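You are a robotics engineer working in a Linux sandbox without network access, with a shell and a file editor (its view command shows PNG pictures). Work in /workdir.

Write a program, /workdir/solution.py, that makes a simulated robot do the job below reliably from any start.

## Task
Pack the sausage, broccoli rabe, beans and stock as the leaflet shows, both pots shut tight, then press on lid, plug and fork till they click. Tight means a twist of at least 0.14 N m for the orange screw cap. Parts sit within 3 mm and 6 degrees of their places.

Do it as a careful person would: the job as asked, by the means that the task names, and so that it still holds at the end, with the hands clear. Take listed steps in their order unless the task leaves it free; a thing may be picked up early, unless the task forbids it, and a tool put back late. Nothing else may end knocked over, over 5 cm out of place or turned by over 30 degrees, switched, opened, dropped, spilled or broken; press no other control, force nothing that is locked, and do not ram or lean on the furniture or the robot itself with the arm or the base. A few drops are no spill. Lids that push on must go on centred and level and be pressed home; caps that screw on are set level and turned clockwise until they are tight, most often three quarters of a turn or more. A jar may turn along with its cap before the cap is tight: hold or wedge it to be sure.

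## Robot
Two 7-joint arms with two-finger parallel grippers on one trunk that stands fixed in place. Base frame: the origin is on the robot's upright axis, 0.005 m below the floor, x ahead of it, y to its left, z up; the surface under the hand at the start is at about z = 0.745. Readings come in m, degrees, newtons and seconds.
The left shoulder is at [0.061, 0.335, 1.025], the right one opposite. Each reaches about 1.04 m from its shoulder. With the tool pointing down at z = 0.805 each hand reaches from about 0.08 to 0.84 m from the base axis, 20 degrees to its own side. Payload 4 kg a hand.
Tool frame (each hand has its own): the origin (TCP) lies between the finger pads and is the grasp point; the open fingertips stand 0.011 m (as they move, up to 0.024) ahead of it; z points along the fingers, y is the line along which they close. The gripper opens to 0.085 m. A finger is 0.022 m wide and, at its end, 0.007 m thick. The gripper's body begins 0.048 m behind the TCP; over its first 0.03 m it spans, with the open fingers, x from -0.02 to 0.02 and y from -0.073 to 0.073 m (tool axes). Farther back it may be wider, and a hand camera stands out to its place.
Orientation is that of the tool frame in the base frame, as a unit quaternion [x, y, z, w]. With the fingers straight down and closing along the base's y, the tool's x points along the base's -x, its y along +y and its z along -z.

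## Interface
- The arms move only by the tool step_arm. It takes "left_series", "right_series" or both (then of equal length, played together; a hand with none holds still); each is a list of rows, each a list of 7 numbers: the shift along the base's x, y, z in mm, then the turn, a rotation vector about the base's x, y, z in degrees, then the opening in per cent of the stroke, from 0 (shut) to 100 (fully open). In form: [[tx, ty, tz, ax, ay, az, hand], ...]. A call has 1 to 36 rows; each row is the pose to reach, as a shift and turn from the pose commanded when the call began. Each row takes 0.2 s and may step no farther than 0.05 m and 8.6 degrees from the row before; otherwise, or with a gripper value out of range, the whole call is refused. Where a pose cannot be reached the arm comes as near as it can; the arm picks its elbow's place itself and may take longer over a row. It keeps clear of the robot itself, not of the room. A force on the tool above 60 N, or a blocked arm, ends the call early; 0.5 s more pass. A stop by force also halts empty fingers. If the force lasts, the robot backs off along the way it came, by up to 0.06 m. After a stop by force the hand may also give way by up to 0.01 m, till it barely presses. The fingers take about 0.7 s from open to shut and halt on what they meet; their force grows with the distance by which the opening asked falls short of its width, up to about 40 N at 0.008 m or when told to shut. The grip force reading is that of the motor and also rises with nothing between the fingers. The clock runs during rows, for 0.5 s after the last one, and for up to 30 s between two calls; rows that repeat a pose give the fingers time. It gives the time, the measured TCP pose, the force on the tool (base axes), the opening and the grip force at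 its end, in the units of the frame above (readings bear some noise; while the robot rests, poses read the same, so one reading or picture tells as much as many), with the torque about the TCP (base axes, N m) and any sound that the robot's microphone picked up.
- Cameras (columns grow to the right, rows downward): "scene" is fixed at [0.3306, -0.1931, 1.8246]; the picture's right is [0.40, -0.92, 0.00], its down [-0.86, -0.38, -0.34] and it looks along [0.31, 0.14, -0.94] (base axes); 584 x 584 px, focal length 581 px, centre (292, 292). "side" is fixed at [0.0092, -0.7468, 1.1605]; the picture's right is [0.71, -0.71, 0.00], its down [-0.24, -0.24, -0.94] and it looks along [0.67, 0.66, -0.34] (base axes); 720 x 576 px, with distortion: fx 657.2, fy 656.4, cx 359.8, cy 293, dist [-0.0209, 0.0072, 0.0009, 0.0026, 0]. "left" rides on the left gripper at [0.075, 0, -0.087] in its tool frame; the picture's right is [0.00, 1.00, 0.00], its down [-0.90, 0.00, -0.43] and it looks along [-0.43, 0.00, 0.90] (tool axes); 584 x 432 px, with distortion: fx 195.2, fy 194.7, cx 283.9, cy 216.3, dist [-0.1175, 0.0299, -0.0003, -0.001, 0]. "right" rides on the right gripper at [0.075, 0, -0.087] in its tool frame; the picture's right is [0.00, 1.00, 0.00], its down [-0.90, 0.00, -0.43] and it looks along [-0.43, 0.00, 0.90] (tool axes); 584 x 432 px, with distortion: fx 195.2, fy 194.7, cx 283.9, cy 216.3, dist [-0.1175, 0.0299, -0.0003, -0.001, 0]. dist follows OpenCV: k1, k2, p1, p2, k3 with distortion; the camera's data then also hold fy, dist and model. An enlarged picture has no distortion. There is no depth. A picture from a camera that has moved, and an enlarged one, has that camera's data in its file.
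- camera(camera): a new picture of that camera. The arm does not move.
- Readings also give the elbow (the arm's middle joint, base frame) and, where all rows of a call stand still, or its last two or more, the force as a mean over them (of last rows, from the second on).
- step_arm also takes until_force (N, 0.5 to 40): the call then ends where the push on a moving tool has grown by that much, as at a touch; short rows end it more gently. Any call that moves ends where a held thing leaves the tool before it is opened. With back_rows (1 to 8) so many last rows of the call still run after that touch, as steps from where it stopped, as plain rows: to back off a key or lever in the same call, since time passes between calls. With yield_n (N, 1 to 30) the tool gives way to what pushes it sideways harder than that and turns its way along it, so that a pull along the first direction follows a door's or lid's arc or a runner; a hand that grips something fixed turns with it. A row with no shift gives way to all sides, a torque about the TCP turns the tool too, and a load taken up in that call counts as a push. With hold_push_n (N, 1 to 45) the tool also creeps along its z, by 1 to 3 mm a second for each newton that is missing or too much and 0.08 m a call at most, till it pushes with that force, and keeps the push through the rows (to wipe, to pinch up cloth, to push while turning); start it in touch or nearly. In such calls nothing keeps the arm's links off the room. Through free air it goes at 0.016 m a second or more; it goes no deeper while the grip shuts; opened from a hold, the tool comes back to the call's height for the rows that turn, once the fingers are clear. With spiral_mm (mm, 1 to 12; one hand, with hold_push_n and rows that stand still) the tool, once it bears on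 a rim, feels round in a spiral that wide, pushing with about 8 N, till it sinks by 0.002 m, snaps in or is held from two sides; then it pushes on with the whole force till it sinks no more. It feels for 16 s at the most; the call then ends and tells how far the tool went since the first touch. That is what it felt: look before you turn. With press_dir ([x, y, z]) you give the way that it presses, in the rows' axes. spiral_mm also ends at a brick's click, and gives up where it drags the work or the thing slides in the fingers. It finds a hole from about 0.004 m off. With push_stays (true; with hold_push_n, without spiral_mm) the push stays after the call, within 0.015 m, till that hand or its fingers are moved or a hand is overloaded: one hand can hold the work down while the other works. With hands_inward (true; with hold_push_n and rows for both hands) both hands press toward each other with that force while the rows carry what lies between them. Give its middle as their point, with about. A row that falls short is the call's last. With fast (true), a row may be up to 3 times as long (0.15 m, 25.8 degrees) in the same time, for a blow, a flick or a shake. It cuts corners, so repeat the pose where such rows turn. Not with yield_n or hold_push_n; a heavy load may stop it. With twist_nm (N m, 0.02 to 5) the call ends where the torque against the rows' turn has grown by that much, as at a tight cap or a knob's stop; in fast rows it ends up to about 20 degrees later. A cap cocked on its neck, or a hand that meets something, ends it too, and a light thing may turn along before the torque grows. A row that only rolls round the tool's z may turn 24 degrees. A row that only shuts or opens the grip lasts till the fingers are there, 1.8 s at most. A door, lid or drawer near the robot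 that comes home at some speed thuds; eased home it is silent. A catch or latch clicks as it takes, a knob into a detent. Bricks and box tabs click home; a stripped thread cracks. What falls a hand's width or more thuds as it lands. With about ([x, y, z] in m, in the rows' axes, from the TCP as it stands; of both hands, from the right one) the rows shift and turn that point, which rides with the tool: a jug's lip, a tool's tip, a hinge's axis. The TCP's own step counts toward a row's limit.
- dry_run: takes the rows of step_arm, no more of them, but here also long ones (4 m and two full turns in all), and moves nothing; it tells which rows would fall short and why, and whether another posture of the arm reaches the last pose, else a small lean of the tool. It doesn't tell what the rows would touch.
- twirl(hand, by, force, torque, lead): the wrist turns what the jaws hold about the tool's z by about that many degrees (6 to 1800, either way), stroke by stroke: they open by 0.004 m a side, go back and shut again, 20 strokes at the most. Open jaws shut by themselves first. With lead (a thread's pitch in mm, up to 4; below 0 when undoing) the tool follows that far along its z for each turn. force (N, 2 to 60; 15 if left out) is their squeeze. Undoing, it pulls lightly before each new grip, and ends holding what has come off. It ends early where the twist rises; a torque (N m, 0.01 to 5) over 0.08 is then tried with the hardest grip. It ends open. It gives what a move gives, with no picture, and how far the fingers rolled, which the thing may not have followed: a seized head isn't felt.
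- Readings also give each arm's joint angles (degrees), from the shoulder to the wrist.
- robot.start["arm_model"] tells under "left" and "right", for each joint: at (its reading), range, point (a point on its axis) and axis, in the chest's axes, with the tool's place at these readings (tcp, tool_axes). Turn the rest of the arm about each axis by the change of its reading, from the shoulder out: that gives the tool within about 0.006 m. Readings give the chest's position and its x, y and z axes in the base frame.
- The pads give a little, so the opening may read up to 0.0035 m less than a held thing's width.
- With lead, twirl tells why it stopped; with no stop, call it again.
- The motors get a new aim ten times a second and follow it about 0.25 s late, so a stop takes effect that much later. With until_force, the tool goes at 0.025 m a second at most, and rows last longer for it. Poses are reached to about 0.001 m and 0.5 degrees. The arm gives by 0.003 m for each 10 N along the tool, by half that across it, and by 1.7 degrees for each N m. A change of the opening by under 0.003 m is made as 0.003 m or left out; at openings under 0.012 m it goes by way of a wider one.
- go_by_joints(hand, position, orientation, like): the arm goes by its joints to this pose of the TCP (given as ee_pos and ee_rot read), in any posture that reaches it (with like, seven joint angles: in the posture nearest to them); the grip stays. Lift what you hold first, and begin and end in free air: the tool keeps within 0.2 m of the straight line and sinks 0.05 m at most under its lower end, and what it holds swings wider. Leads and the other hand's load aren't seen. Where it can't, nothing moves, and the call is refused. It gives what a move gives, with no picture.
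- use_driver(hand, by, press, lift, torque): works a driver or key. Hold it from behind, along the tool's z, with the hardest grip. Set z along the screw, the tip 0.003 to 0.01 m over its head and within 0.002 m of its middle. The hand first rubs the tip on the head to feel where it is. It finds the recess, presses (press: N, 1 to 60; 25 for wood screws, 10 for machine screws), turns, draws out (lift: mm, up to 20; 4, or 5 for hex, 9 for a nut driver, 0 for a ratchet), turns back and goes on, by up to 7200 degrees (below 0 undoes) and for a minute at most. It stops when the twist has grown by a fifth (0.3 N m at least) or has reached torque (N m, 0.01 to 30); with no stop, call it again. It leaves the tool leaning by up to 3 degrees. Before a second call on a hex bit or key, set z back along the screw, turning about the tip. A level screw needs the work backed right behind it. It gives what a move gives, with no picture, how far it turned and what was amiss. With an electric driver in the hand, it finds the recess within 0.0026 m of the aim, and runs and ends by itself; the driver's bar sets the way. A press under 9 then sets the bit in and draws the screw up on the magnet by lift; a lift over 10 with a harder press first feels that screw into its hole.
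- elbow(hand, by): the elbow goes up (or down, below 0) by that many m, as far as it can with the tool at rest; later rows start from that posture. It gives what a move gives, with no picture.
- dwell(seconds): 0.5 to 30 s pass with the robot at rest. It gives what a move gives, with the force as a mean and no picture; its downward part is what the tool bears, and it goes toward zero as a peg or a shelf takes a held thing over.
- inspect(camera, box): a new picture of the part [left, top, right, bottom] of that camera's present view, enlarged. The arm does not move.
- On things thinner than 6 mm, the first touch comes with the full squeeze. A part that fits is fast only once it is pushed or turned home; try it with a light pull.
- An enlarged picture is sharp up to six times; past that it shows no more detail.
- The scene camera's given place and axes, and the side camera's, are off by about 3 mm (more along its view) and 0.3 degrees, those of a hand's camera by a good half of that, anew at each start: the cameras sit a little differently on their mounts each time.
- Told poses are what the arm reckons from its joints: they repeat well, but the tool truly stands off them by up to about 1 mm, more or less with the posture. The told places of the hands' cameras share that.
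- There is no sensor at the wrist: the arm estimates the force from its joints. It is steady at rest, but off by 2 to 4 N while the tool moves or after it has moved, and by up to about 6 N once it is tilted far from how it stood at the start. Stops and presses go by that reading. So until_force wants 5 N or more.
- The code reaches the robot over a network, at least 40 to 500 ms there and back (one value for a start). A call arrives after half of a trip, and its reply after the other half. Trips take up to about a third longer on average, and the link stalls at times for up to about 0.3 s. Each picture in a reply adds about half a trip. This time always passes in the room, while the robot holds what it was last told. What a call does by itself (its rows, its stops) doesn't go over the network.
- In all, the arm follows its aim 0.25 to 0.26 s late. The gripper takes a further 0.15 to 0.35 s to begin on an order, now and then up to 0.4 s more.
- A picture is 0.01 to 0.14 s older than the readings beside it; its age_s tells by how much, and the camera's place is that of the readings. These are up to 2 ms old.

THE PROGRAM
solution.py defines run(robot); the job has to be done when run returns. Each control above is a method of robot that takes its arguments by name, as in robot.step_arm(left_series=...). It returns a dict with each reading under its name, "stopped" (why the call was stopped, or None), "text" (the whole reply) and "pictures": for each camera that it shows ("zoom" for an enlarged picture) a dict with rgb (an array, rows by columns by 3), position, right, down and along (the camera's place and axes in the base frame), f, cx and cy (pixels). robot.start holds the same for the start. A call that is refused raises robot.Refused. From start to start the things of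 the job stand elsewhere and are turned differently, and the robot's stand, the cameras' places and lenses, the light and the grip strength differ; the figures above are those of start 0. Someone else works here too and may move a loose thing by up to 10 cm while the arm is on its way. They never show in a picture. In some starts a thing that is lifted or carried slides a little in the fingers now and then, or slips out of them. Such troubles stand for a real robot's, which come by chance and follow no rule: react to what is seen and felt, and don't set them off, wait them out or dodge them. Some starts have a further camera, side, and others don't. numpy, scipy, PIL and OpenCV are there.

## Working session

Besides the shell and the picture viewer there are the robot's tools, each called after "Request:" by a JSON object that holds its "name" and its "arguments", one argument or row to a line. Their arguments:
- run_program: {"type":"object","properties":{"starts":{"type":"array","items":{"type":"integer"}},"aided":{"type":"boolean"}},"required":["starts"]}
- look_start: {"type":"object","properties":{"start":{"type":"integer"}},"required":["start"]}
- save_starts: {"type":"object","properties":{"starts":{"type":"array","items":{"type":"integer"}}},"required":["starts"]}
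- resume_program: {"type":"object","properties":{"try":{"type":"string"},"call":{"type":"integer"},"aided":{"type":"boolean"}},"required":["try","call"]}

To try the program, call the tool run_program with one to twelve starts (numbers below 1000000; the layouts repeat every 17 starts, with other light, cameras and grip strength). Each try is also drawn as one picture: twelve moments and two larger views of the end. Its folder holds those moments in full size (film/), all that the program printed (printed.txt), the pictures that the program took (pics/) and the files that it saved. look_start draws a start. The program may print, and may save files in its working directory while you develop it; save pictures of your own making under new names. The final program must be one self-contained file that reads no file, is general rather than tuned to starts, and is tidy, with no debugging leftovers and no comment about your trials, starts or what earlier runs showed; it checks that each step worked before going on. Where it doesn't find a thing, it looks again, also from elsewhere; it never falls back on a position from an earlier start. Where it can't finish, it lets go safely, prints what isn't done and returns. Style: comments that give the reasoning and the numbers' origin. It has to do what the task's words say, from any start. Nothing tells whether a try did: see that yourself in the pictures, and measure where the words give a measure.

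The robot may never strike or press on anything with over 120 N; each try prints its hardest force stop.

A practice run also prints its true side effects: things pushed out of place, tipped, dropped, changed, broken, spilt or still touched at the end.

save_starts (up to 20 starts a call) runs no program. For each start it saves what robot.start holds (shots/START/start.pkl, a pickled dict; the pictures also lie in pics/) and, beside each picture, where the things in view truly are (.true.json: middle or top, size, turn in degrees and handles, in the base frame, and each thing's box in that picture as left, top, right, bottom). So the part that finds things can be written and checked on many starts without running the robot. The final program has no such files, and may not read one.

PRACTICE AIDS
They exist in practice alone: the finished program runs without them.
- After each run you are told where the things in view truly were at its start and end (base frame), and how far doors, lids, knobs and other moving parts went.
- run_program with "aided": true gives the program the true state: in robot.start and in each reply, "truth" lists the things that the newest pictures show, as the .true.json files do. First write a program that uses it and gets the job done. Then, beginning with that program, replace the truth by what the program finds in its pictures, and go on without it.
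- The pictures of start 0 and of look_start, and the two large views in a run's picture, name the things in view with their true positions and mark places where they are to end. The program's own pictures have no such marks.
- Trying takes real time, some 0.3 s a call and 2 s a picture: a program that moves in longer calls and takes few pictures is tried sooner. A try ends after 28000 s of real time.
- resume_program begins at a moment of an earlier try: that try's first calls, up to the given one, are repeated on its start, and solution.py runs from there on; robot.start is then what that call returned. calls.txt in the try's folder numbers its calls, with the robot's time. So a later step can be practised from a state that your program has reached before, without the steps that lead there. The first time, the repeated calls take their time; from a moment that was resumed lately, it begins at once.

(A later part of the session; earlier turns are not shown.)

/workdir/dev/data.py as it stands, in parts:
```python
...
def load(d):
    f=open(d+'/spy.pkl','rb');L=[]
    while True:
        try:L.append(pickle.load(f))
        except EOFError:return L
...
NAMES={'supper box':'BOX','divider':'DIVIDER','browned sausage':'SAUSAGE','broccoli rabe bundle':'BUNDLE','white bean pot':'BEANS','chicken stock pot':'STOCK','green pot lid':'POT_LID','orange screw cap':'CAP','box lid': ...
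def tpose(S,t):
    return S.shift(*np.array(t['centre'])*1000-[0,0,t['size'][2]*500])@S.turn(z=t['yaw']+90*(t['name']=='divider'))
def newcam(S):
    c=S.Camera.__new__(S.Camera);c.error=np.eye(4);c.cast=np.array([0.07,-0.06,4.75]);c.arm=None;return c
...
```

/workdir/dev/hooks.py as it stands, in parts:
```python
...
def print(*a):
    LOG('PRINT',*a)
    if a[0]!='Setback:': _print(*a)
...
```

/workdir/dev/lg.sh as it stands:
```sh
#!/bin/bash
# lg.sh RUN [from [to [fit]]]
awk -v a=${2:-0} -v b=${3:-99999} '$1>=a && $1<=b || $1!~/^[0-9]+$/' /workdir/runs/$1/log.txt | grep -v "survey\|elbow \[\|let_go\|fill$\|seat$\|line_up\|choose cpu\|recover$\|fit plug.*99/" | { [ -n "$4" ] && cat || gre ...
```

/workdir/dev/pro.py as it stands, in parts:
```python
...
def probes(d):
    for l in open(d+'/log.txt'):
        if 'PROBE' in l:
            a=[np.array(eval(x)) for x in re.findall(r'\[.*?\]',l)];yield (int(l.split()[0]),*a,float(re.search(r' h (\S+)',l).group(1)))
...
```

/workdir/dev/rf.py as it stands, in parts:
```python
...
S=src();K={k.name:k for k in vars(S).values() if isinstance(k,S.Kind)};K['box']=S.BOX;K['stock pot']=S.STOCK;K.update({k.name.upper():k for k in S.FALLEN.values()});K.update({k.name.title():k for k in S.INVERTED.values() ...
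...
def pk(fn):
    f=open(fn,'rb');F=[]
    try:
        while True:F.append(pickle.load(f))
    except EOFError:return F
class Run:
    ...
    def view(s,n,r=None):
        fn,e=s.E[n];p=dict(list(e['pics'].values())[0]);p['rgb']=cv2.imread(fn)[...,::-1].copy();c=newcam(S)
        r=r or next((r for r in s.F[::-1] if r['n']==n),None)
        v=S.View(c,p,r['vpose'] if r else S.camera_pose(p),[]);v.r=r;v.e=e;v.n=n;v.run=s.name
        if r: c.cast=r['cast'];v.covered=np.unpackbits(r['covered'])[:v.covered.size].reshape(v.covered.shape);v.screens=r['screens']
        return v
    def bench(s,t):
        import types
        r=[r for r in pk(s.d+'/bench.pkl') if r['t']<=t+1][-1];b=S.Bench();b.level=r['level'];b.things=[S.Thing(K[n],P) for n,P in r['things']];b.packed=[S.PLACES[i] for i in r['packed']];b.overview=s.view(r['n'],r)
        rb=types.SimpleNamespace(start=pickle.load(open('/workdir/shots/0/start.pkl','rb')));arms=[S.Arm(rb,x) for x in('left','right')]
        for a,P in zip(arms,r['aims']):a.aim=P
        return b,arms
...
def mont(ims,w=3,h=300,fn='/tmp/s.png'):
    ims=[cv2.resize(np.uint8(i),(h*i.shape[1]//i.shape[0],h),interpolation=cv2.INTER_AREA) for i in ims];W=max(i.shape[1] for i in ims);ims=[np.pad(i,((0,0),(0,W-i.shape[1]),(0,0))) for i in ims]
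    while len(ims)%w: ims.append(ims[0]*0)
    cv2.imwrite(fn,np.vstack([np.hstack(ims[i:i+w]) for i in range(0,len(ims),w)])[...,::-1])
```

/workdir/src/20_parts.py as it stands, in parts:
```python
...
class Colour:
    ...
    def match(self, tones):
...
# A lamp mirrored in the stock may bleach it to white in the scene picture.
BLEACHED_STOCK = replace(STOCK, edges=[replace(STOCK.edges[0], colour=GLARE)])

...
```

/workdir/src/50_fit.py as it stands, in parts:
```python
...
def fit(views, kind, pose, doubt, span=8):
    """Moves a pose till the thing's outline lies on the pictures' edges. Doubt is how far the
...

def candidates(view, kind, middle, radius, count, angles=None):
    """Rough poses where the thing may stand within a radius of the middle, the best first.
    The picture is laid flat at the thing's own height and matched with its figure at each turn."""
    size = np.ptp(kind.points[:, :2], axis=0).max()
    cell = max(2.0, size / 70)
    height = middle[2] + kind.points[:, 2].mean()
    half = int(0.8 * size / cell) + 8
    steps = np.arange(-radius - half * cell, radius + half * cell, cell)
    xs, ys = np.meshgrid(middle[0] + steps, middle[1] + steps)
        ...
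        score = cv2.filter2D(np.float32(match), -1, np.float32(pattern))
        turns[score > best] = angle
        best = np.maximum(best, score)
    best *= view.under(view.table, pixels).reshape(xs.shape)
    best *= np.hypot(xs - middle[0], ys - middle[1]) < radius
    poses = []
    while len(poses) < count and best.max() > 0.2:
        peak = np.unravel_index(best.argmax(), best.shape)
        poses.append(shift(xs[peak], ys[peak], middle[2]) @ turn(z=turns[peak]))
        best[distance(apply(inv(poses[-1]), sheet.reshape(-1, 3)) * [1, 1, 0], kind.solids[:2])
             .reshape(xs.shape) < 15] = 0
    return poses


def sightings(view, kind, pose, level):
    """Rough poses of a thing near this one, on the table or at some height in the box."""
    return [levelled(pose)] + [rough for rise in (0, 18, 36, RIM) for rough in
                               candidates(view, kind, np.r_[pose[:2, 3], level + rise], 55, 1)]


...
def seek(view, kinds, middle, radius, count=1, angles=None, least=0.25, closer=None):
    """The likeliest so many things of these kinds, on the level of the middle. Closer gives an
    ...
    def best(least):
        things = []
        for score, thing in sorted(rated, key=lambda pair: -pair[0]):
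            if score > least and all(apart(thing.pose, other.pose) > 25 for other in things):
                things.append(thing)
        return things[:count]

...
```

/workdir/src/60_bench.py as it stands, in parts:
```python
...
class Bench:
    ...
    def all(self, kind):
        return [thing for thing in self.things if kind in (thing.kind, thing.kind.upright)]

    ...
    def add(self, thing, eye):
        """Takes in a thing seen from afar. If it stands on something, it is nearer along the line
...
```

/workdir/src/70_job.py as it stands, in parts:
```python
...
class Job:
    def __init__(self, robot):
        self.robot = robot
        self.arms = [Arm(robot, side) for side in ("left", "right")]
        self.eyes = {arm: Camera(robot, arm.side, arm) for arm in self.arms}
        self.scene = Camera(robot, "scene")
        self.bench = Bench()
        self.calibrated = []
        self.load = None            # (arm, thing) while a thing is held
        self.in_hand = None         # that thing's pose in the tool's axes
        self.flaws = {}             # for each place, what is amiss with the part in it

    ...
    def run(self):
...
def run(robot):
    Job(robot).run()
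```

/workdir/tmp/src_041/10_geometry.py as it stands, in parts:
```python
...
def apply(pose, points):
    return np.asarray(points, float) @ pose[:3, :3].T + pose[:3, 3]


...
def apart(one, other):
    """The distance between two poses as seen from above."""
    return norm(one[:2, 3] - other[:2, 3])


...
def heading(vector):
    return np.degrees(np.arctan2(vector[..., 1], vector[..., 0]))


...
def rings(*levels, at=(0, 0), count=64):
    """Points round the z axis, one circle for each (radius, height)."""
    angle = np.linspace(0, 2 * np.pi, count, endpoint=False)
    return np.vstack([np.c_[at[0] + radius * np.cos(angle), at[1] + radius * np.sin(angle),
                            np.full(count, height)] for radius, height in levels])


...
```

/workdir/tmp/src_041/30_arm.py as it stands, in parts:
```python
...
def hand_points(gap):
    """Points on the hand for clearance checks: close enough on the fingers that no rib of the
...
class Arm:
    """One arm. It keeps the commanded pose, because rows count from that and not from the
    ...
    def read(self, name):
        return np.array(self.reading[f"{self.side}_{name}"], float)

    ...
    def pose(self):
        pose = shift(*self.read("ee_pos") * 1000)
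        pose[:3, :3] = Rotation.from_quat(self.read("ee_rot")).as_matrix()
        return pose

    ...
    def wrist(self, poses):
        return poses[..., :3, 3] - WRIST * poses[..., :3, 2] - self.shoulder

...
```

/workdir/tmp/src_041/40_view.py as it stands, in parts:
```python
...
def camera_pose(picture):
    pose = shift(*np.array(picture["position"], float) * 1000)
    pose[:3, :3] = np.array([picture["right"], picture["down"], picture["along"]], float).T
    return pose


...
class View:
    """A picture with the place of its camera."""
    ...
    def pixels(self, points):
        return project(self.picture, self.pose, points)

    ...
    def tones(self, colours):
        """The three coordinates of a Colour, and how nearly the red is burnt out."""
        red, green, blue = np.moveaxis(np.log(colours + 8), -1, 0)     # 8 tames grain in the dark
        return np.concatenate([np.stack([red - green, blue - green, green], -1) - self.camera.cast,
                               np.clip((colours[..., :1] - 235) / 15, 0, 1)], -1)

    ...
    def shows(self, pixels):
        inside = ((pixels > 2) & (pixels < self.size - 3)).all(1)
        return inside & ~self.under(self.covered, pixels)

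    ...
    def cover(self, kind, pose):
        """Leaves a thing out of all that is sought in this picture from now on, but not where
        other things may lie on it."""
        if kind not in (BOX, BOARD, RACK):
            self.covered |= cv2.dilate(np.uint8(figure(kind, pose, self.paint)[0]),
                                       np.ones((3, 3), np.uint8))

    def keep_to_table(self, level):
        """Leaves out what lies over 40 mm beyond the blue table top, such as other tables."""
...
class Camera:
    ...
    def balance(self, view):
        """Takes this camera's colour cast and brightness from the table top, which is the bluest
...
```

```bash
cd /workdir/dev && cat > _t.py <<'E'
from rf import *
R=Run('041_start342')
b=pk(R.d+'/bench.pkl')[0];print(b['n'],b['cast'],b['level'])
v=R.view(b['n'],b);v.covered[:]=0;v.keep_to_table(b['level'])
T=v.tones(v.rgb)
ims=[v.picture['rgb'].copy()]
ims[0][cv2.morphologyEx(v.table,cv2.MORPH_GRADIENT,np.ones((3,3),np.uint8))>0]=(255,0,255)
for c in (S.BEIGE,S.TEAL): ims.append(np.dstack([c.match(T)*255]*3))
ims=[i[100:500,200:584] for i in ims]
for n in (32,33,36): ims.append(R.view(n).picture['rgb'])
mont(ims,3,400)
for k in (S.BEANS,S.FULL_RACK):print([p[:2,3] for p in S.candidates(v,k,np.array([600,0,b['level']]),750,8)])
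E
python _t.py
```

```text
29 [ 0.1 -0.1  5.1] 749.8117055445731
[array([ 590., -238.]), array([ 740., -206.]), array([394., 182.]), array([616., -62.]), array([338., 252.]), array([392., 122.]), array([344., -72.]), array([546., -82.])]
[array([474. , 303.6]), array([433.2, 469.2]), array([553.2, 322.8]), array([529.2, 454.8]), array([603.6, 378. ]), array([358.8, 346.8]), array([409.2, 289.2]), array([627.6, 450. ])]
```

View /tmp/s.png

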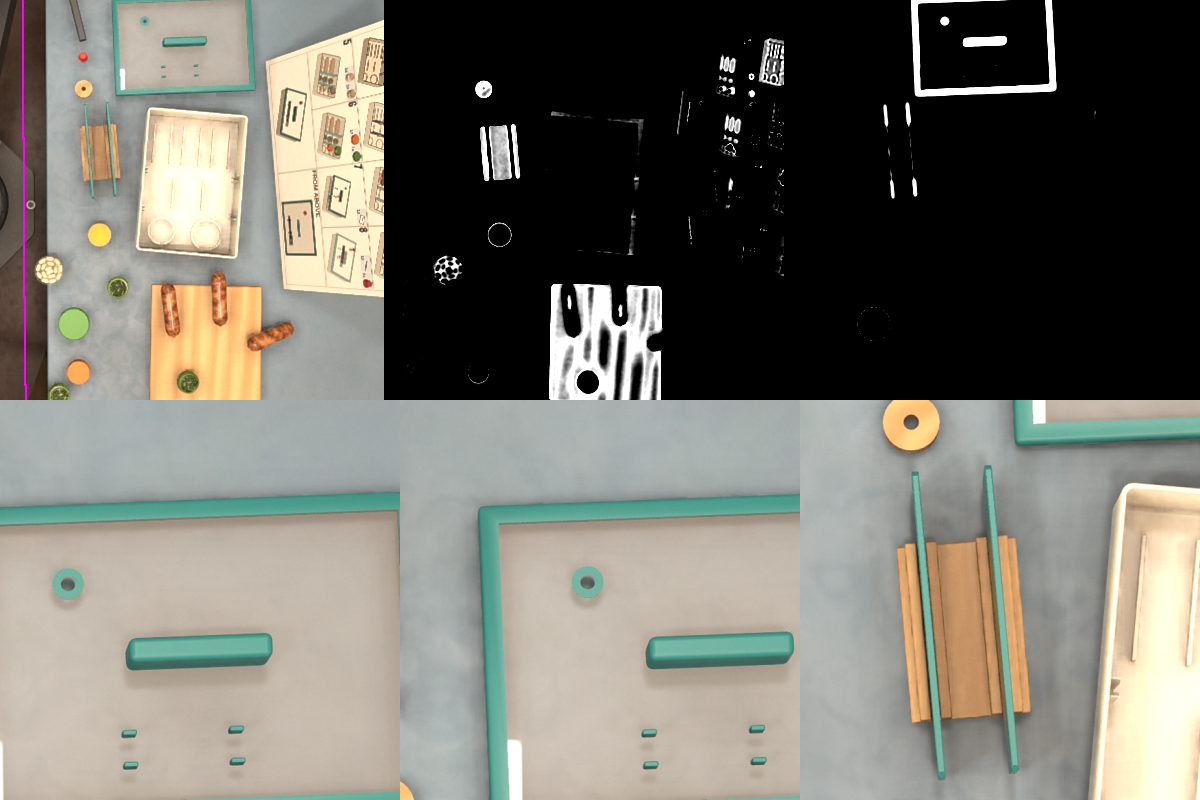

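Request:
{"name": "save_starts", "arguments": {
  "starts": [5000,5001,5002,5003,5004,5005,5006,5007,5008,5009,5010,5011,5012,5013,5014,5015,5016,5017,5018,5019]
}}

```text
shots/5000: start.pkl, pics/000_scene.true.json, pics/000_right.true.json, pics/000_left.true.json, pics/000_side.true.json
shots/5001: start.pkl, pics/000_scene.true.json, pics/000_right.true.json, pics/000_left.true.json, pics/000_side.true.json
shots/5002: start.pkl, pics/000_scene.true.json, pics/000_right.true.json, pics/000_left.true.json, pics/000_side.true.json
shots/5003: start.pkl, pics/000_scene.true.json, pics/000_right.true.json, pics/000_left.true.json, pics/000_side.true.json
shots/5004: start.pkl, pics/000_scene.true.json, pics/000_right.true.json, pics/000_left.true.json, pics/000_side.true.json
shots/5005: start.pkl, pics/000_scene.true.json, pics/000_right.true.json, pics/000_left.true.json, pics/000_side.true.json
shots/5006: start.pkl, pics/000_scene.true.json, pics/000_right.true.json, pics/000_left.true.json, pics/000_side.true.json
shots/5007: start.pkl, pics/000_scene.true.json, pics/000_right.true.json, pics/000_left.true.json, pics/000_side.true.json
shots/5008: start.pkl, pics/000_scene.true.json, pics/000_right.true.json, pics/000_left.true.json, pics/000_side.true.json
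shots/5009: start.pkl, pics/000_scene.true.json, pics/000_right.true.json, pics/000_left.true.json, pics/000_side.true.json
shots/5010: start.pkl, pics/000_scene.true.json, pics/000_right.true.json, pics/000_left.true.json, pics/000_side.true.json
shots/5011: start.pkl, pics/000_scene.true.json, pics/000_right.true.json, pics/000_left.true.json, pics/000_side.true.json
shots/5012: start.pkl, pics/000_scene.true.json, pics/000_right.true.json, pics/000_left.true.json, pics/000_side.true.json
shots/5013: start.pkl, pics/000_scene.true.json, pics/000_right.true.json, pics/000_left.true.json, pics/000_side.true.json
shots/5014: start.pkl, pics/000_scene.true.json, pics/000_right.true.json, pics/000_left.true.json, pics/000_side.true.json
shots/5015: start.pkl, pics/000_scene.true.json, pics/000_right.true.json, pics/000_left.true.json, pics/000_side.true.json
shots/5016: start.pkl, pics/000_scene.true.json, pics/000_right.true.json, pics/000_left.true.json, pics/000_side.true.json
shots/5017: start.pkl, pics/000_scene.true.json, pics/000_right.true.json, pics/000_left.true.json, pics/000_side.true.json
shots/5018: start.pkl, pics/000_scene.true.json, pics/000_right.true.json, pics/000_left.true.json, pics/000_side.true.json
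shots/5019: start.pkl, pics/000_scene.true.json, pics/000_right.true.json, pics/000_left.true.json, pics/000_side.true.json
```

```bash
cd /workdir && ls shots | wc -l; ls shots | tr '\n' ' '; ls -R shots/5000; cat dev/surv.py
```

```text
37
0 1 10 11 12 13 14 15 16 2 3 4 5 5000 5001 5002 5003 5004 5005 5006 5007 5008 5009 5010 5011 5012 5013 5014 5015 5016 5017 5018 5019 6 7 8 9 shots/5000:
pics
start.pkl

shots/5000/pics:
000_left.json
000_left.png
000_left.true.json
000_right.json
000_right.png
000_right.true.json
000_scene.json
000_scene.png
000_scene.true.json
000_side.json
000_side.png
000_side.true.json
"""real Job.survey on stored first scene pictures"""
from rf import *
import time,types
def first_scene(d):
    L=load(d);files=sorted((f for f in glob.glob(d+'/pics/*.png') if not os.path.basename(f).startswith('000_')),key=lambda f:int(os.path.basename(f).split('_')[0]))
    for fn,e in zip(files,[e for e in L if e['pics']]):
        if 'scene' in e['pics'] and e['truth']:
            p=dict(e['pics']['scene']);p['rgb']=cv2.imread(fn)[...,::-1].copy();return p,e['truth']
    return None,None
sc={};_seek=S.seek;lk=S.likeness;ft=S.fit
def f2(*a): r=ft(*a);f2.s=r[1];return r
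def l2(v,K,P): r=lk(v,K,P);sc.setdefault(K,[]).append((r*(.5+f2.s),P));return r
S.fit=f2;S.likeness=l2
def survey(d):
    p,T=first_scene(d)
    if p is None: return
    sc.clear();c=newcam(S);c.look=lambda *a:S.View(c,p,c.error@S.camera_pose(p),[])
    j=S.Job.__new__(S.Job);j.arms=[];j.scene=c;j.bench=b=S.Bench();B=tpose(S,[t for t in T if t['name']=='supper box'][0]);b.level=B[2,3]
    b.things=j.spot(j.overlook(),S.BOX,1)
    c.error=S.shift(*S.between(b.box.pose,B)[:3]);b.box.pose=B;t0=time.time();j.survey();line=os.path.basename(d)+' L%d'%(int(d.split('start')[1])%17)
    im=p['rgb'].copy();v=b.overview
    for t in b.things:
        for q in v.pixels(S.outline(v,[S.apply(t.pose,x) for x in t.kind.edges[0].pieces],3)[0]): cv2.circle(im,tuple(np.int32(q.round())),0,(255,0,255))
    for t in T:
        if t['name'] in NAMES:
            k=getattr(S,NAMES[t['name']]);e=min([err(t,x.pose) for x in b.all(k)]+[np.ones(3)*999],key=S.norm)
            if S.norm(e)>7: line+=' %s%s'%(k.name[:5],np.int32(e).tolist())
    for k in (S.LEAFLET,S.BOARD,S.RACK):
        if not b.all(k): line+=' no '+k.name
    for k,r in sc.items():
        got=[x.pose for x in b.all(k)]
        if got and k in S.HOLDS:
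            lo=min(max([s for s,P in r if S.apart(P,Q)<20]+[0]) for Q in got);hi=max([s for s,P in r if all(S.apart(P,Q)>20 for Q in got)]+[0])
            if lo-hi<.25: line+=' %s %d(%d'%(k.name[:4],100*lo,100*hi)
    print(line,'%.0fs'%(time.time()-t0),flush=True);return im,b,T
if __name__=='__main__':
    seen=set();ims=[]
    for pat in sys.argv[1:] or ['0']:
        for d in sorted(glob.glob('/workdir/runs/%s*'%pat))[::-1]:
            if d.split('start')[1] in seen or not os.path.exists(d+'/spy.pkl'): continue
            r=survey(d)
            if r: seen.add(d.split('start')[1]);ims.append(r[0])
    mont(ims[:2],2,584)
```

Request:
{"name": "save_starts", "arguments": {
  "starts": [5020,5021,5022,5023,5024,5025,5026,5027,5028,5029,5030,5031,5032,5033,5034,5035,5036,5037,5038,5039]
}}

```text
shots/5020: start.pkl, pics/000_scene.true.json, pics/000_right.true.json, pics/000_left.true.json, pics/000_side.true.json
shots/5021: start.pkl, pics/000_scene.true.json, pics/000_right.true.json, pics/000_left.true.json, pics/000_side.true.json
shots/5022: start.pkl, pics/000_scene.true.json, pics/000_right.true.json, pics/000_left.true.json, pics/000_side.true.json
shots/5023: start.pkl, pics/000_scene.true.json, pics/000_right.true.json, pics/000_left.true.json, pics/000_side.true.json
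shots/5024: start.pkl, pics/000_scene.true.json, pics/000_right.true.json, pics/000_left.true.json, pics/000_side.true.json
shots/5025: start.pkl, pics/000_scene.true.json, pics/000_right.true.json, pics/000_left.true.json, pics/000_side.true.json
shots/5026: start.pkl, pics/000_scene.true.json, pics/000_right.true.json, pics/000_left.true.json, pics/000_side.true.json
shots/5027: start.pkl, pics/000_scene.true.json, pics/000_right.true.json, pics/000_left.true.json, pics/000_side.true.json
shots/5028: start.pkl, pics/000_scene.true.json, pics/000_right.true.json, pics/000_left.true.json, pics/000_side.true.json
shots/5029: start.pkl, pics/000_scene.true.json, pics/000_right.true.json, pics/000_left.true.json, pics/000_side.true.json
shots/5030: start.pkl, pics/000_scene.true.json, pics/000_right.true.json, pics/000_left.true.json, pics/000_side.true.json
shots/5031: start.pkl, pics/000_scene.true.json, pics/000_right.true.json, pics/000_left.true.json, pics/000_side.true.json
shots/5032: start.pkl, pics/000_scene.true.json, pics/000_right.true.json, pics/000_left.true.json, pics/000_side.true.json
shots/5033: start.pkl, pics/000_scene.true.json, pics/000_right.true.json, pics/000_left.true.json, pics/000_side.true.json
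shots/5034: start.pkl, pics/000_scene.true.json, pics/000_right.true.json, pics/000_left.true.json, pics/000_side.true.json
shots/5035: start.pkl, pics/000_scene.true.json, pics/000_right.true.json, pics/000_left.true.json, pics/000_side.true.json
shots/5036: start.pkl, pics/000_scene.true.json, pics/000_right.true.json, pics/000_left.true.json, pics/000_side.true.json
shots/5037: start.pkl, pics/000_scene.true.json, pics/000_right.true.json, pics/000_left.true.json, pics/000_side.true.json
shots/5038: start.pkl, pics/000_scene.true.json, pics/000_right.true.json, pics/000_left.true.json, pics/000_side.true.json
shots/5039: start.pkl, pics/000_scene.true.json, pics/000_right.true.json, pics/000_left.true.json, pics/000_side.true.json
```

Request:
{"name": "save_starts", "arguments": {
  "starts": [5040,5041,5042,5043,5044,5045,5046,5047,5048,5049,5050,5051,5052,5053,5054,5055,5056,5057,5058,5059]
}}

```text
shots/5040: start.pkl, pics/000_scene.true.json, pics/000_right.true.json, pics/000_left.true.json, pics/000_side.true.json
shots/5041: start.pkl, pics/000_scene.true.json, pics/000_right.true.json, pics/000_left.true.json, pics/000_side.true.json
shots/5042: start.pkl, pics/000_scene.true.json, pics/000_right.true.json, pics/000_left.true.json, pics/000_side.true.json
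shots/5043: start.pkl, pics/000_scene.true.json, pics/000_right.true.json, pics/000_left.true.json, pics/000_side.true.json
shots/5044: start.pkl, pics/000_scene.true.json, pics/000_right.true.json, pics/000_left.true.json, pics/000_side.true.json
shots/5045: start.pkl, pics/000_scene.true.json, pics/000_right.true.json, pics/000_left.true.json, pics/000_side.true.json
shots/5046: start.pkl, pics/000_scene.true.json, pics/000_right.true.json, pics/000_left.true.json, pics/000_side.true.json
shots/5047: start.pkl, pics/000_scene.true.json, pics/000_right.true.json, pics/000_left.true.json, pics/000_side.true.json
shots/5048: start.pkl, pics/000_scene.true.json, pics/000_right.true.json, pics/000_left.true.json, pics/000_side.true.json
shots/5049: start.pkl, pics/000_scene.true.json, pics/000_right.true.json, pics/000_left.true.json, pics/000_side.true.json
shots/5050: start.pkl, pics/000_scene.true.json, pics/000_right.true.json, pics/000_left.true.json, pics/000_side.true.json
shots/5051: start.pkl, pics/000_scene.true.json, pics/000_right.true.json, pics/000_left.true.json, pics/000_side.true.json
shots/5052: start.pkl, pics/000_scene.true.json, pics/000_right.true.json, pics/000_left.true.json, pics/000_side.true.json
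shots/5053: start.pkl, pics/000_scene.true.json, pics/000_right.true.json, pics/000_left.true.json, pics/000_side.true.json
shots/5054: start.pkl, pics/000_scene.true.json, pics/000_right.true.json, pics/000_left.true.json, pics/000_side.true.json
shots/5055: start.pkl, pics/000_scene.true.json, pics/000_right.true.json, pics/000_left.true.json, pics/000_side.true.json
shots/5056: start.pkl, pics/000_scene.true.json, pics/000_right.true.json, pics/000_left.true.json, pics/000_side.true.json
shots/5057: start.pkl, pics/000_scene.true.json, pics/000_right.true.json, pics/000_left.true.json, pics/000_side.true.json
shots/5058: start.pkl, pics/000_scene.true.json, pics/000_right.true.json, pics/000_left.true.json, pics/000_side.true.json
shots/5059: start.pkl, pics/000_scene.true.json, pics/000_right.true.json, pics/000_left.true.json, pics/000_side.true.json
```

Request:
{"name": "save_starts", "arguments": {
  "starts": [5060,5061,5062,5063,5064,5065,5066,5067,5068,5069,5070,5071,5072,5073,5074,5075,5076,5077,5078,5079]
}}

```text
shots/5060: start.pkl, pics/000_scene.true.json, pics/000_right.true.json, pics/000_left.true.json, pics/000_side.true.json
shots/5061: start.pkl, pics/000_scene.true.json, pics/000_right.true.json, pics/000_left.true.json, pics/000_side.true.json
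shots/5062: start.pkl, pics/000_scene.true.json, pics/000_right.true.json, pics/000_left.true.json, pics/000_side.true.json
shots/5063: start.pkl, pics/000_scene.true.json, pics/000_right.true.json, pics/000_left.true.json, pics/000_side.true.json
shots/5064: start.pkl, pics/000_scene.true.json, pics/000_right.true.json, pics/000_left.true.json, pics/000_side.true.json
shots/5065: start.pkl, pics/000_scene.true.json, pics/000_right.true.json, pics/000_left.true.json, pics/000_side.true.json
shots/5066: start.pkl, pics/000_scene.true.json, pics/000_right.true.json, pics/000_left.true.json, pics/000_side.true.json
shots/5067: start.pkl, pics/000_scene.true.json, pics/000_right.true.json, pics/000_left.true.json, pics/000_side.true.json
shots/5068: start.pkl, pics/000_scene.true.json, pics/000_right.true.json, pics/000_left.true.json, pics/000_side.true.json
shots/5069: start.pkl, pics/000_scene.true.json, pics/000_right.true.json, pics/000_left.true.json, pics/000_side.true.json
shots/5070: start.pkl, pics/000_scene.true.json, pics/000_right.true.json, pics/000_left.true.json, pics/000_side.true.json
shots/5071: start.pkl, pics/000_scene.true.json, pics/000_right.true.json, pics/000_left.true.json, pics/000_side.true.json
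shots/5072: start.pkl, pics/000_scene.true.json, pics/000_right.true.json, pics/000_left.true.json, pics/000_side.true.json
shots/5073: start.pkl, pics/000_scene.true.json, pics/000_right.true.json, pics/000_left.true.json, pics/000_side.true.json
shots/5074: start.pkl, pics/000_scene.true.json, pics/000_right.true.json, pics/000_left.true.json, pics/000_side.true.json
shots/5075: start.pkl, pics/000_scene.true.json, pics/000_right.true.json, pics/000_left.true.json, pics/000_side.true.json
shots/5076: start.pkl, pics/000_scene.true.json, pics/000_right.true.json, pics/000_left.true.json, pics/000_side.true.json
shots/5077: start.pkl, pics/000_scene.true.json, pics/000_right.true.json, pics/000_left.true.json, pics/000_side.true.json
shots/5078: start.pkl, pics/000_scene.true.json, pics/000_right.true.json, pics/000_left.true.json, pics/000_side.true.json
shots/5079: start.pkl, pics/000_scene.true.json, pics/000_right.true.json, pics/000_left.true.json, pics/000_side.true.json
```

Request:
{"name": "save_starts", "arguments": {
  "starts": [5080,5081,5082,5083,5084,5085,5086,5087,5088,5089,5090,5091,5092,5093,5094,5095,5096,5097,5098,5099]
}}

```text
shots/5080: start.pkl, pics/000_scene.true.json, pics/000_right.true.json, pics/000_left.true.json, pics/000_side.true.json
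shots/5081: start.pkl, pics/000_scene.true.json, pics/000_right.true.json, pics/000_left.true.json, pics/000_side.true.json
shots/5082: start.pkl, pics/000_scene.true.json, pics/000_right.true.json, pics/000_left.true.json, pics/000_side.true.json
shots/5083: start.pkl, pics/000_scene.true.json, pics/000_right.true.json, pics/000_left.true.json, pics/000_side.true.json
shots/5084: start.pkl, pics/000_scene.true.json, pics/000_right.true.json, pics/000_left.true.json, pics/000_side.true.json
shots/5085: start.pkl, pics/000_scene.true.json, pics/000_right.true.json, pics/000_left.true.json, pics/000_side.true.json
shots/5086: start.pkl, pics/000_scene.true.json, pics/000_right.true.json, pics/000_left.true.json, pics/000_side.true.json
shots/5087: start.pkl, pics/000_scene.true.json, pics/000_right.true.json, pics/000_left.true.json, pics/000_side.true.json
shots/5088: start.pkl, pics/000_scene.true.json, pics/000_right.true.json, pics/000_left.true.json, pics/000_side.true.json
shots/5089: start.pkl, pics/000_scene.true.json, pics/000_right.true.json, pics/000_left.true.json, pics/000_side.true.json
shots/5090: start.pkl, pics/000_scene.true.json, pics/000_right.true.json, pics/000_left.true.json, pics/000_side.true.json
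shots/5091: start.pkl, pics/000_scene.true.json, pics/000_right.true.json, pics/000_left.true.json, pics/000_side.true.json
shots/5092: start.pkl, pics/000_scene.true.json, pics/000_right.true.json, pics/000_left.true.json, pics/000_side.true.json
shots/5093: start.pkl, pics/000_scene.true.json, pics/000_right.true.json, pics/000_left.true.json, pics/000_side.true.json
shots/5094: start.pkl, pics/000_scene.true.json, pics/000_right.true.json, pics/000_left.true.json, pics/000_side.true.json
shots/5095: start.pkl, pics/000_scene.true.json, pics/000_right.true.json, pics/000_left.true.json, pics/000_side.true.json
shots/5096: start.pkl, pics/000_scene.true.json, pics/000_right.true.json, pics/000_left.true.json, pics/000_side.true.json
shots/5097: start.pkl, pics/000_scene.true.json, pics/000_right.true.json, pics/000_left.true.json, pics/000_side.true.json
shots/5098: start.pkl, pics/000_scene.true.json, pics/000_right.true.json, pics/000_left.true.json, pics/000_side.true.json
shots/5099: start.pkl, pics/000_scene.true.json, pics/000_right.true.json, pics/000_left.true.json, pics/000_side.true.json
```

Request:
{"name": "save_starts", "arguments": {
  "starts": [5100,5101,5102,5103,5104,5105,5106,5107,5108,5109,5110,5111,5112,5113,5114,5115,5116,5117,5118,5119]
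}}

```text
shots/5100: start.pkl, pics/000_scene.true.json, pics/000_right.true.json, pics/000_left.true.json, pics/000_side.true.json
shots/5101: start.pkl, pics/000_scene.true.json, pics/000_right.true.json, pics/000_left.true.json, pics/000_side.true.json
shots/5102: start.pkl, pics/000_scene.true.json, pics/000_right.true.json, pics/000_left.true.json, pics/000_side.true.json
shots/5103: start.pkl, pics/000_scene.true.json, pics/000_right.true.json, pics/000_left.true.json, pics/000_side.true.json
shots/5104: start.pkl, pics/000_scene.true.json, pics/000_right.true.json, pics/000_left.true.json, pics/000_side.true.json
shots/5105: start.pkl, pics/000_scene.true.json, pics/000_right.true.json, pics/000_left.true.json, pics/000_side.true.json
shots/5106: start.pkl, pics/000_scene.true.json, pics/000_right.true.json, pics/000_left.true.json, pics/000_side.true.json
shots/5107: start.pkl, pics/000_scene.true.json, pics/000_right.true.json, pics/000_left.true.json, pics/000_side.true.json
shots/5108: start.pkl, pics/000_scene.true.json, pics/000_right.true.json, pics/000_left.true.json, pics/000_side.true.json
shots/5109: start.pkl, pics/000_scene.true.json, pics/000_right.true.json, pics/000_left.true.json, pics/000_side.true.json
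shots/5110: start.pkl, pics/000_scene.true.json, pics/000_right.true.json, pics/000_left.true.json, pics/000_side.true.json
shots/5111: start.pkl, pics/000_scene.true.json, pics/000_right.true.json, pics/000_left.true.json, pics/000_side.true.json
shots/5112: start.pkl, pics/000_scene.true.json, pics/000_right.true.json, pics/000_left.true.json, pics/000_side.true.json
shots/5113: start.pkl, pics/000_scene.true.json, pics/000_right.true.json, pics/000_left.true.json, pics/000_side.true.json
shots/5114: start.pkl, pics/000_scene.true.json, pics/000_right.true.json, pics/000_left.true.json, pics/000_side.true.json
shots/5115: start.pkl, pics/000_scene.true.json, pics/000_right.true.json, pics/000_left.true.json, pics/000_side.true.json
shots/5116: start.pkl, pics/000_scene.true.json, pics/000_right.true.json, pics/000_left.true.json, pics/000_side.true.json
shots/5117: start.pkl, pics/000_scene.true.json, pics/000_right.true.json, pics/000_left.true.json, pics/000_side.true.json
shots/5118: start.pkl, pics/000_scene.true.json, pics/000_right.true.json, pics/000_left.true.json, pics/000_side.true.json
shots/5119: start.pkl, pics/000_scene.true.json, pics/000_right.true.json, pics/000_left.true.json, pics/000_side.true.json
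```

```bash
cd /workdir && head -c 700 shots/5000/pics/000_scene.true.json; nproc
```

```text
{"time_s": 0.0, "things": [{"name": "supper box", "centre": [0.558, 0.132, 0.762], "size": [0.252, 0.176, 0.056], "yaw": -83.0, "tilt": 0, "foot_top_z": [0.734, 0.79], "box": [176, 203, 306, 302]}, {"name": "divider", "centre": [0.369, 0.15, 0.762], "size": [0.004, 0.168, 0.046], "yaw": 17.0, "tilt": 0, "foot_top_z": [0.739, 0.785], "box": [188, 321, 272, 354]}, {"name": "divider", "centre": [0.407, 0.161, 0.762], "size": [0.004, 0.168, 0.046], "yaw": 17.0, "tilt": 0, "foot_top_z": [0.739, 0.785], "box": [183, 303, 266, 336]}, {"name": "browned sausage", "centre": [0.57, -0.097, 0.759], "size": [0.095, 0.025, 0.025], "yaw": -71.0, "tilt": 0, "foot_top_z": [0.746, 0.771], "box": [326, 234, 362
```

```bash
cd /workdir/dev && cat > cand.py <<'E'
"""rank and template score of the true things among candidates(), on shots and run overviews: cand.py [kinds]"""
from rf import *
import json,inspect,multiprocessing as mp
code=open('/workdir/src/50_fit.py').read();code=code[code.index('def candidates'):code.index('def sightings')]
S.SC=[];exec(code.replace('        poses.append(','        SC.append(best[peak]);poses.append('),S.__dict__)
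def scenes():
    out=[d for d in sorted(glob.glob('/workdir/shots/5*'))];seen=set()
    for d in sorted(glob.glob('/workdir/runs/0[234]*'))[::-1]:
        n=d.split('start')[1]
        if n not in seen and os.path.exists(d+'/bench.pkl') and os.path.getsize(d+'/bench.pkl') and 'calibrate' in open(d+'/log.txt').read(3000): seen.add(n);out.append(d)
    return out
def get(d):
    fn='/workdir/tmp/sc/'+os.path.basename(d)+'.pkl'
    if os.path.exists(fn): return pickle.load(open(fn,'rb'))
    arms=[]
    if 'shots' in d:
        s=pickle.load(open(d+'/start.pkl','rb'));p=s['pictures']['scene'];T=json.load(open(d+'/pics/000_scene.true.json'))['things']
        for side in('left','right'):
            a=S.Arm(types.SimpleNamespace(start=s),side);J=[a.shoulder,a.read('elbow')*1000,a.wrist(a.pose)+a.shoulder,a.pose[:3,3]]
            ball=S.rings((45,-45),(65,0),(45,45),count=12)
            arms+=[np.vstack([ball+x,ball+y]) for x,y in zip(J,J[1:])]+[S.apply(a.pose,S.hand_points(85)*1.15)]
    else:
        L=load(d);files=sorted((f for f in glob.glob(d+'/pics/*.png') if not os.path.basename(f).startswith('000_')),key=lambda f:int(os.path.basename(f).split('_')[0]))
        f,e=next((f,e) for f,e in zip(files,[e for e in L if e['pics']]) if 'scene' in e['pics'])
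        p=dict(e['pics']['scene']);p['rgb']=cv2.imread(f)[...,::-1].copy();T=e['truth']
        if not T:
            n=int(d.split('start')[1]);lv=pk(d+'/bench.pkl')[0]['level']
            T=max((json.load(open('/workdir/shots/%d/pics/000_scene.true.json'%m))['things'] for m in range(5000,5120) if m%17==n%17),key=len);dz=lv/1000-min(t['foot_top_z'][0] for t in T)
            for t in T:t['centre'][2]+=dz;t['foot_top_z'][0]+=dz
    r=(p,[t for t in T if t['name'] in NAMES],arms);os.makedirs('/workdir/tmp/sc',exist_ok=True);pickle.dump(r,open(fn,'wb'));return r
def setup(d):
    p,T,arms=get(d);c=newcam(S);v=S.View(c,p,S.camera_pose(p),arms);c.balance(v);level=min(t['foot_top_z'][0] for t in T)*1000;v.keep_to_table(level)
    things=[(getattr(S,NAMES[t['name']]),tpose(S,t),t) for t in T]
    vis=[v.shows(v.pixels(S.apply(P,k.shell))).mean()>.95 and (t['tilt']<30 or k is S.SAUSAGE) for k,P,t in things]
    return v,level,things,vis
ORDER=[S.BOX,S.LID,S.DIVIDER,S.POT_LID,S.CAP,S.PLUG,S.BUNDLE,S.SAUSAGE,S.STOCK,S.BEANS,S.FORK]
def job(d):
    v,level,things,vis=setup(d);out=[];mid=np.array([600,0,level])
    for k in ORDER:
        mine=[(P,ok) for (kk,P,t),ok in zip(things,vis) if kk is k]
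        if mine and all(ok for P,ok in mine) and (not sys.argv[1:] or k.name in sys.argv[1:]):
            ks=[k];Ps=[P for P,ok in mine]
            if k is S.DIVIDER: ks=[S.FULL_RACK];Ps=[sum(Ps)/len(Ps)]
            if k is S.STOCK: ks+=[S.BLEACHED_STOCK] if hasattr(S,'BLEACHED_STOCK') else []
            if hasattr(S,'BLEACHED') and k in S.BLEACHED: ks+=[S.BLEACHED[k]]
            res=[]
            for kk in ks:
                S.SC.clear();C=S.candidates(v,kk,mid,750,len(Ps)+11)
                idx=[next((i for i,Q in enumerate(C) if S.apart(P,Q)<22),99) for P in Ps];i=max(idx)
                res.append((i-len(Ps)+1,-S.SC[i] if i<99 else 0,max([s for j,s in enumerate(S.SC) if j not in idx]+[0])))
            r=min(res);out.append((k.name,os.path.basename(d),r[0],-r[1],r[2],v.camera.cast[2]))
        for P,ok in mine:
            v.cover(k,P if k is not S.LID else S.fit([v],k,P,(20,20,.5,.01,.01,20),16)[0])
        if k is S.BOX and mine:
            B=mine[0][0];be=B[:3,1]*np.sign(B[0,1])
            for t in S.seek(v,[S.LEAFLET],B[:3,3]+170*be,200,angles=list(S.heading(be)+np.arange(-48,49,6))):v.cover(t.kind,t.pose)
    return out
if __name__=='__main__':
    with mp.Pool(4) as p:A=sum(p.map(job,scenes(),1),[])
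    pickle.dump(A,open('/tmp/cand.pkl','wb'))
    for k in ORDER:
        a=[x for x in A if x[0]==k.name]
        if a: print(k.name,len(a),'score p0/5/50',np.percentile([x[3] for x in a],[0,5,50]).round(2).tolist(),'rank>0:',sum(x[2]>0 for x in a),' '.join('%s:r%d,%.2f,L%.1f'%(x[1].replace('_start','/'),x[2],x[3],x[5]) for x in sorted(a,key=lambda x:(-x[2],x[3]))[:8] if x[2]>0 or x[3]<.35))
E
time OMP_NUM_THREADS=1 timeout 570 python cand.py
```

```text
real	9m30.022s
user	0m0.401s
sys	0m0.093s
```

```bash
cd /workdir/dev && ls ../tmp/sc | wc -l; cat > _t.py <<'E'
import time
from cand import *
cv2.setNumThreads(1)
print(len(scenes()))
import cProfile,pstats
cProfile.run("print(job('/workdir/shots/5003'))",'/tmp/p');pstats.Stats('/tmp/p').sort_stats('cumtime').print_stats(10)
E
OMP_NUM_THREADS=1 timeout 200 python _t.py | cut -c1-300 | tail -22; uptime; nproc
```

```text
185
202
[('green lid', '5003', 0, np.float64(0.8981482982635498), 0, np.float64(4.740815162658691)), ('plug', '5003', 0, np.float64(0.6341416239738464), 0, np.float64(4.740815162658691)), ('bean pot', '5003', 0, np.float64(0.7088770270347595), np.float64(0.36575081944465637), np.float64(4.740815162658691))]
Mon Jan  4 10:54:58 2027    /tmp/p

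         50957 function calls (50934 primitive calls) in 1.055 seconds

   Ordered by: cumulative time
   List reduced from 259 to 10 due to restriction <10>

   ncalls  tottime  percall  cumtime  percall filename:lineno(function)
        1    0.000    0.000    1.055    1.055 {built-in method builtins.exec}
        1    0.000    0.000    1.055    1.055 <string>:1(<module>)
        1    0.005    0.005    1.055    1.055 /workdir/dev/cand.py:37(job)
        4    0.069    0.017    0.818    0.204 <string>:1(candidates)
       18    0.115    0.006    0.286    0.016 /workdir/src/10_geometry.py:123(distance)
       36    0.164    0.005    0.164    0.005 /workdir/src/10_geometry.py:129(joined)
        1    0.000    0.000    0.145    0.145 /workdir/dev/cand.py:31(setup)
      233    0.000    0.000    0.136    0.001 /workdir/src/40_view.py:45(pixels)
      233    0.047    0.000    0.136    0.001 /workdir/src/40_view.py:9(project)
      429    0.122    0.000    0.122    0.000 /workdir/src/10_geometry.py:50(apply)


 10:54:58 up 13:17,  0 users,  load average: 6.82, 6.14, 3.58
2
```

```bash
cd /workdir/dev && sed -i 's/mp.Pool(4)/mp.Pool(2)/; s/^import json,inspect/cv2.setNumThreads(1)\nimport json,inspect/' cand.py && (OMP_NUM_THREADS=1 nohup python cand.py > /tmp/cand.txt 2>&1 &) ; ./lg.sh 041_start341 1050 1215; ./lg.sh 041_start346 835 1200
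```

```text
 1051 pick -> gap 14.0 F 44.9 cost 7.05 [0.4 629.7 789.7 -0.8 -20.0 -2.4] drop 0
 1068 lower -> False [0.1 0.1 3.8 -0.5 0.1 -0.2] F [-1.1 -1.3 0.4] gap 14.0
 1068 push 30 838.9
 1070 #505 step_arm ['heard: snap']
 1072 push -> 837.7 [-2.5 -0.4 -0.4]
 1077 check -> 0.03 [0 0 -0.2 0 -0.2 0]
 1077 examine PLUG [470.6 279.2 747.4]
 1088 examine -> PLUG z -0.06 
 1106 pick ===== PLUG left cost 14.43 [-6.9 405.4 773.5 0 0 -17.5] [-34.2 492.7 773.5 0 0 9.8]
 1126 lower -> True [-0.1 -0.2 0.3 0 -0.1 0.2] F [-0.3 0.4 -0.2] gap 42.0
 1129 lower -> True [0 0.2 0.4 -0.1 -0.2 0] F [0.9 -1.0 -0.1] gap 42.0
 1132 pick -> gap 13.7 F 45.5 cost 0.48 [-6.9 405.4 773.6 0.1 0.2 -17.4] drop 0
 1132 set_down
 1143 lower -> True [0.3 -0.2 1.5 -0.2 0 0] F [-0.8 -1.2 2.9] gap 13.7
 1147 examine PLUG [475.0 50.0 747.5]
 1155 examine -> PLUG z -0.02 
 1172 pick ===== PLUG right cost 17.9 [44.0 556.7 775.7 -27.9 -11.1 111.7] [42.8 540.0 771.7 -8.5 -68.5 -7.1]
 1195 lower -> True [-0.1 -0.3 -0.1 -0.2 0 -0.3] F [0.1 -2.6 -0.4] gap 42.4
 1198 lower -> True [-0.4 -0.3 -0.7 -0.2 -0.1 0] F [0.4 -0.9 -0.4] gap 42.4
 1201 pick -> gap 13.7 F 44.4 cost 12.02 [44.1 556.4 775.8 -27.7 -11.0 111.6] drop 0
 1201 set_down
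 1206 #559 step_arm ['heard: thud' 'stopped in row 20 (right hand): the held thing left the tool']
 1206 PRINT Setback: the right arm was stopped: stopped in row 20 (right hand): the held thing left the tool; the commanded pose is now the 
 1207 #560 step_arm ['heard: thud thud']
 1210 peek
 848 lower -> True [0.2 0.4 0.2 -0.1 0 0.1] F [-1.2 -0.1 2.2] gap 40.3
 848 PRINT Setback: the plug has been moved
 859 examine PLUG [315.4 226.6 743.7]
 878 examine -> PLUG z -0.78 
 892 pick ===== PLUG right cost 14.44 [66.9 613.0 771.2 -29.7 4.4 81.5] [42.4 539.8 767.9 1.2 -69.0 1.0]
 917 #422 step_arm ['right hand out of reach approached as far as the arm can: row 5 (row 5: the arm would meet the other arm; short by 0.00
 917 lower -> False [-0.8 -0.4 38.9 -0.2 -0.1 -0.1] F [-0.4 2.5 0.7] gap 41.8
 917 PRINT Setback: something is in the way of the fingers at the plug
 933 examine PLUG [314.0 225.5 743.7]
 946 examine -> PLUG z -1.14 
 965 pick ===== PLUG right cost 29.36 [65.4 610.8 769.4 0 0 -6.9] [42.5 562.7 770.5 0 0 16.0]
 998 lower -> True [-0.1 -0.3 0.2 0.1 0 0] F [-1.3 0.7 -0.7] gap 41.8
 1000 lower -> True [-0.3 -0.3 0.3 -0.1 -0.2 0.1] F [0.3 1.3 0.1] gap 41.8
 1004 pick -> gap 13.7 F 40.9 cost 7.13 [66.2 612.3 769.9 0.8 -0.1 -98.3] drop 0
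 1004 set_down
 1017 lower -> True [0.2 0.1 1.0 0 -0.1 0] F [-1.8 0.7 2.6] gap 13.7
 1021 examine PLUG [475.0 50.0 743.7]
 1043 examine -> PLUG z 0.21 
 1059 pick ===== PLUG right cost 13.94 [44.0 558.8 772.2 -29.0 -7.7 104.8] [42.4 539.8 767.9 1.7 -69.0 1.4]
 1084 lower -> True [-0.2 -0.1 -0.4 -0.2 -0.1 0.1] F [-1.1 3.0 1.0] gap 42.1
 1087 lower -> True [0 -0.1 -0.3 -0.2 0 0.1] F [-0.2 2.6 0.2] gap 42.1
 1090 pick -> gap 13.0 F 40.9 cost 11.78 [44.2 558.9 772.0 -29.2 -7.0 103.5] drop 0
 1090 set_down
 1108 lower -> True [0.2 0.4 0.9 0.3 -0.3 0.1] F [-4.2 0 2.2] gap 13.0
 1112 examine plug [475.0 50.0 743.7]
 1141 examine -> plug z -0.48 
 1141 pick ===== plug left cost 0.15 [-33.8 501.5 777.2 0 0 1.9] [-3.4 534.3 834.0 0 0 -7.0]
 1163 lower -> True [-0.1 0.1 0.2 0 0.1 0] F [-1.2 -2.3 0.6] gap 40.3
 1166 lower -> True [0.1 -0.1 0.2 0 0.1 -0.1] F [-2.9 -2.5 2.2] gap 40.3
 1170 pick -> gap 13.7 F 40.7 cost 0.16 [-33.8 501.5 777.7 0.1 0.1 2.1] drop 0
 1182 lower -> False [0 -0.1 5.0 -0.1 0 0.1] F [-1.2 0 3.2] gap 13.7
 1182 push 20 836.4
 1185 push -> 836.4 [-3.2 -0.8 1.6]
 1191 check -> 0.31 [-0.2 -0.9 0 1.3 -0.7 -0.1]
 1191 press_home
 1200 lower -> False [0.1 -0.1 12.8 -0.1 -0.1 -0.2] F [-0.4 0.7 5.1] gap 0
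 1200 touch -> 0.79
 1200 press 32 844.8
```

```bash
cd /workdir/dev && sleep 500; cat /tmp/cand.txt
```

```text
(no output)
```

```bash
cd /workdir/dev && for i in $(seq 55); do pgrep -f cand.py >/dev/null || break; sleep 10; done; cat /tmp/cand.txt; uptime; pgrep -fa "python" | head
```

```text
box 115 score p0/5/50 [0.37, 0.71, 0.93] rank>0: 0 
box lid 102 score p0/5/50 [0.69, 0.74, 0.83] rank>0: 0 
divider 139 score p0/5/50 [0.0, 0.25, 0.44] rank>0: 6 5092:r99,0.00,L4.6 041/342:r99,0.00,L5.1 036/7:r1,0.23,L4.8 040/330:r1,0.23,L4.7 5113:r1,0.23,L4.9 5065:r1,0.25,L4.9 5109:r0,0.23,L4.8 5021:r0,0.24,L4.9
green lid 174 score p0/5/50 [0.79, 0.81, 0.86] rank>0: 0 
orange cap 173 score p0/5/50 [0.0, 0.59, 0.72] rank>0: 1 041/342:r99,0.00,L5.1 5016:r0,0.25,L4.9 041/348:r0,0.28,L5.0 5070:r0,0.33,L5.0
plug 146 score p0/5/50 [0.47, 0.55, 0.62] rank>0: 0 
broccoli rabe 106 score p0/5/50 [0.57, 0.65, 0.75] rank>0: 0 
sausage 153 score p0/5/50 [0.0, 0.54, 0.64] rank>0: 1 027/207:r97,0.00,L4.9
stock pot 181 score p0/5/50 [0.0, 0.69, 0.91] rank>0: 1 040/332:r99,0.00,L4.7
bean pot 194 score p0/5/50 [0.32, 0.62, 0.7] rank>0: 1 041/342:r3,0.32,L5.1
fork 127 score p0/5/50 [0.0, 0.49, 0.63] rank>0: 2 041/342:r99,0.00,L5.1 5116:r3,0.41,L4.9
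 11:06:31 up 13:28,  0 users,  load average: 1.44, 2.31, 2.71
```

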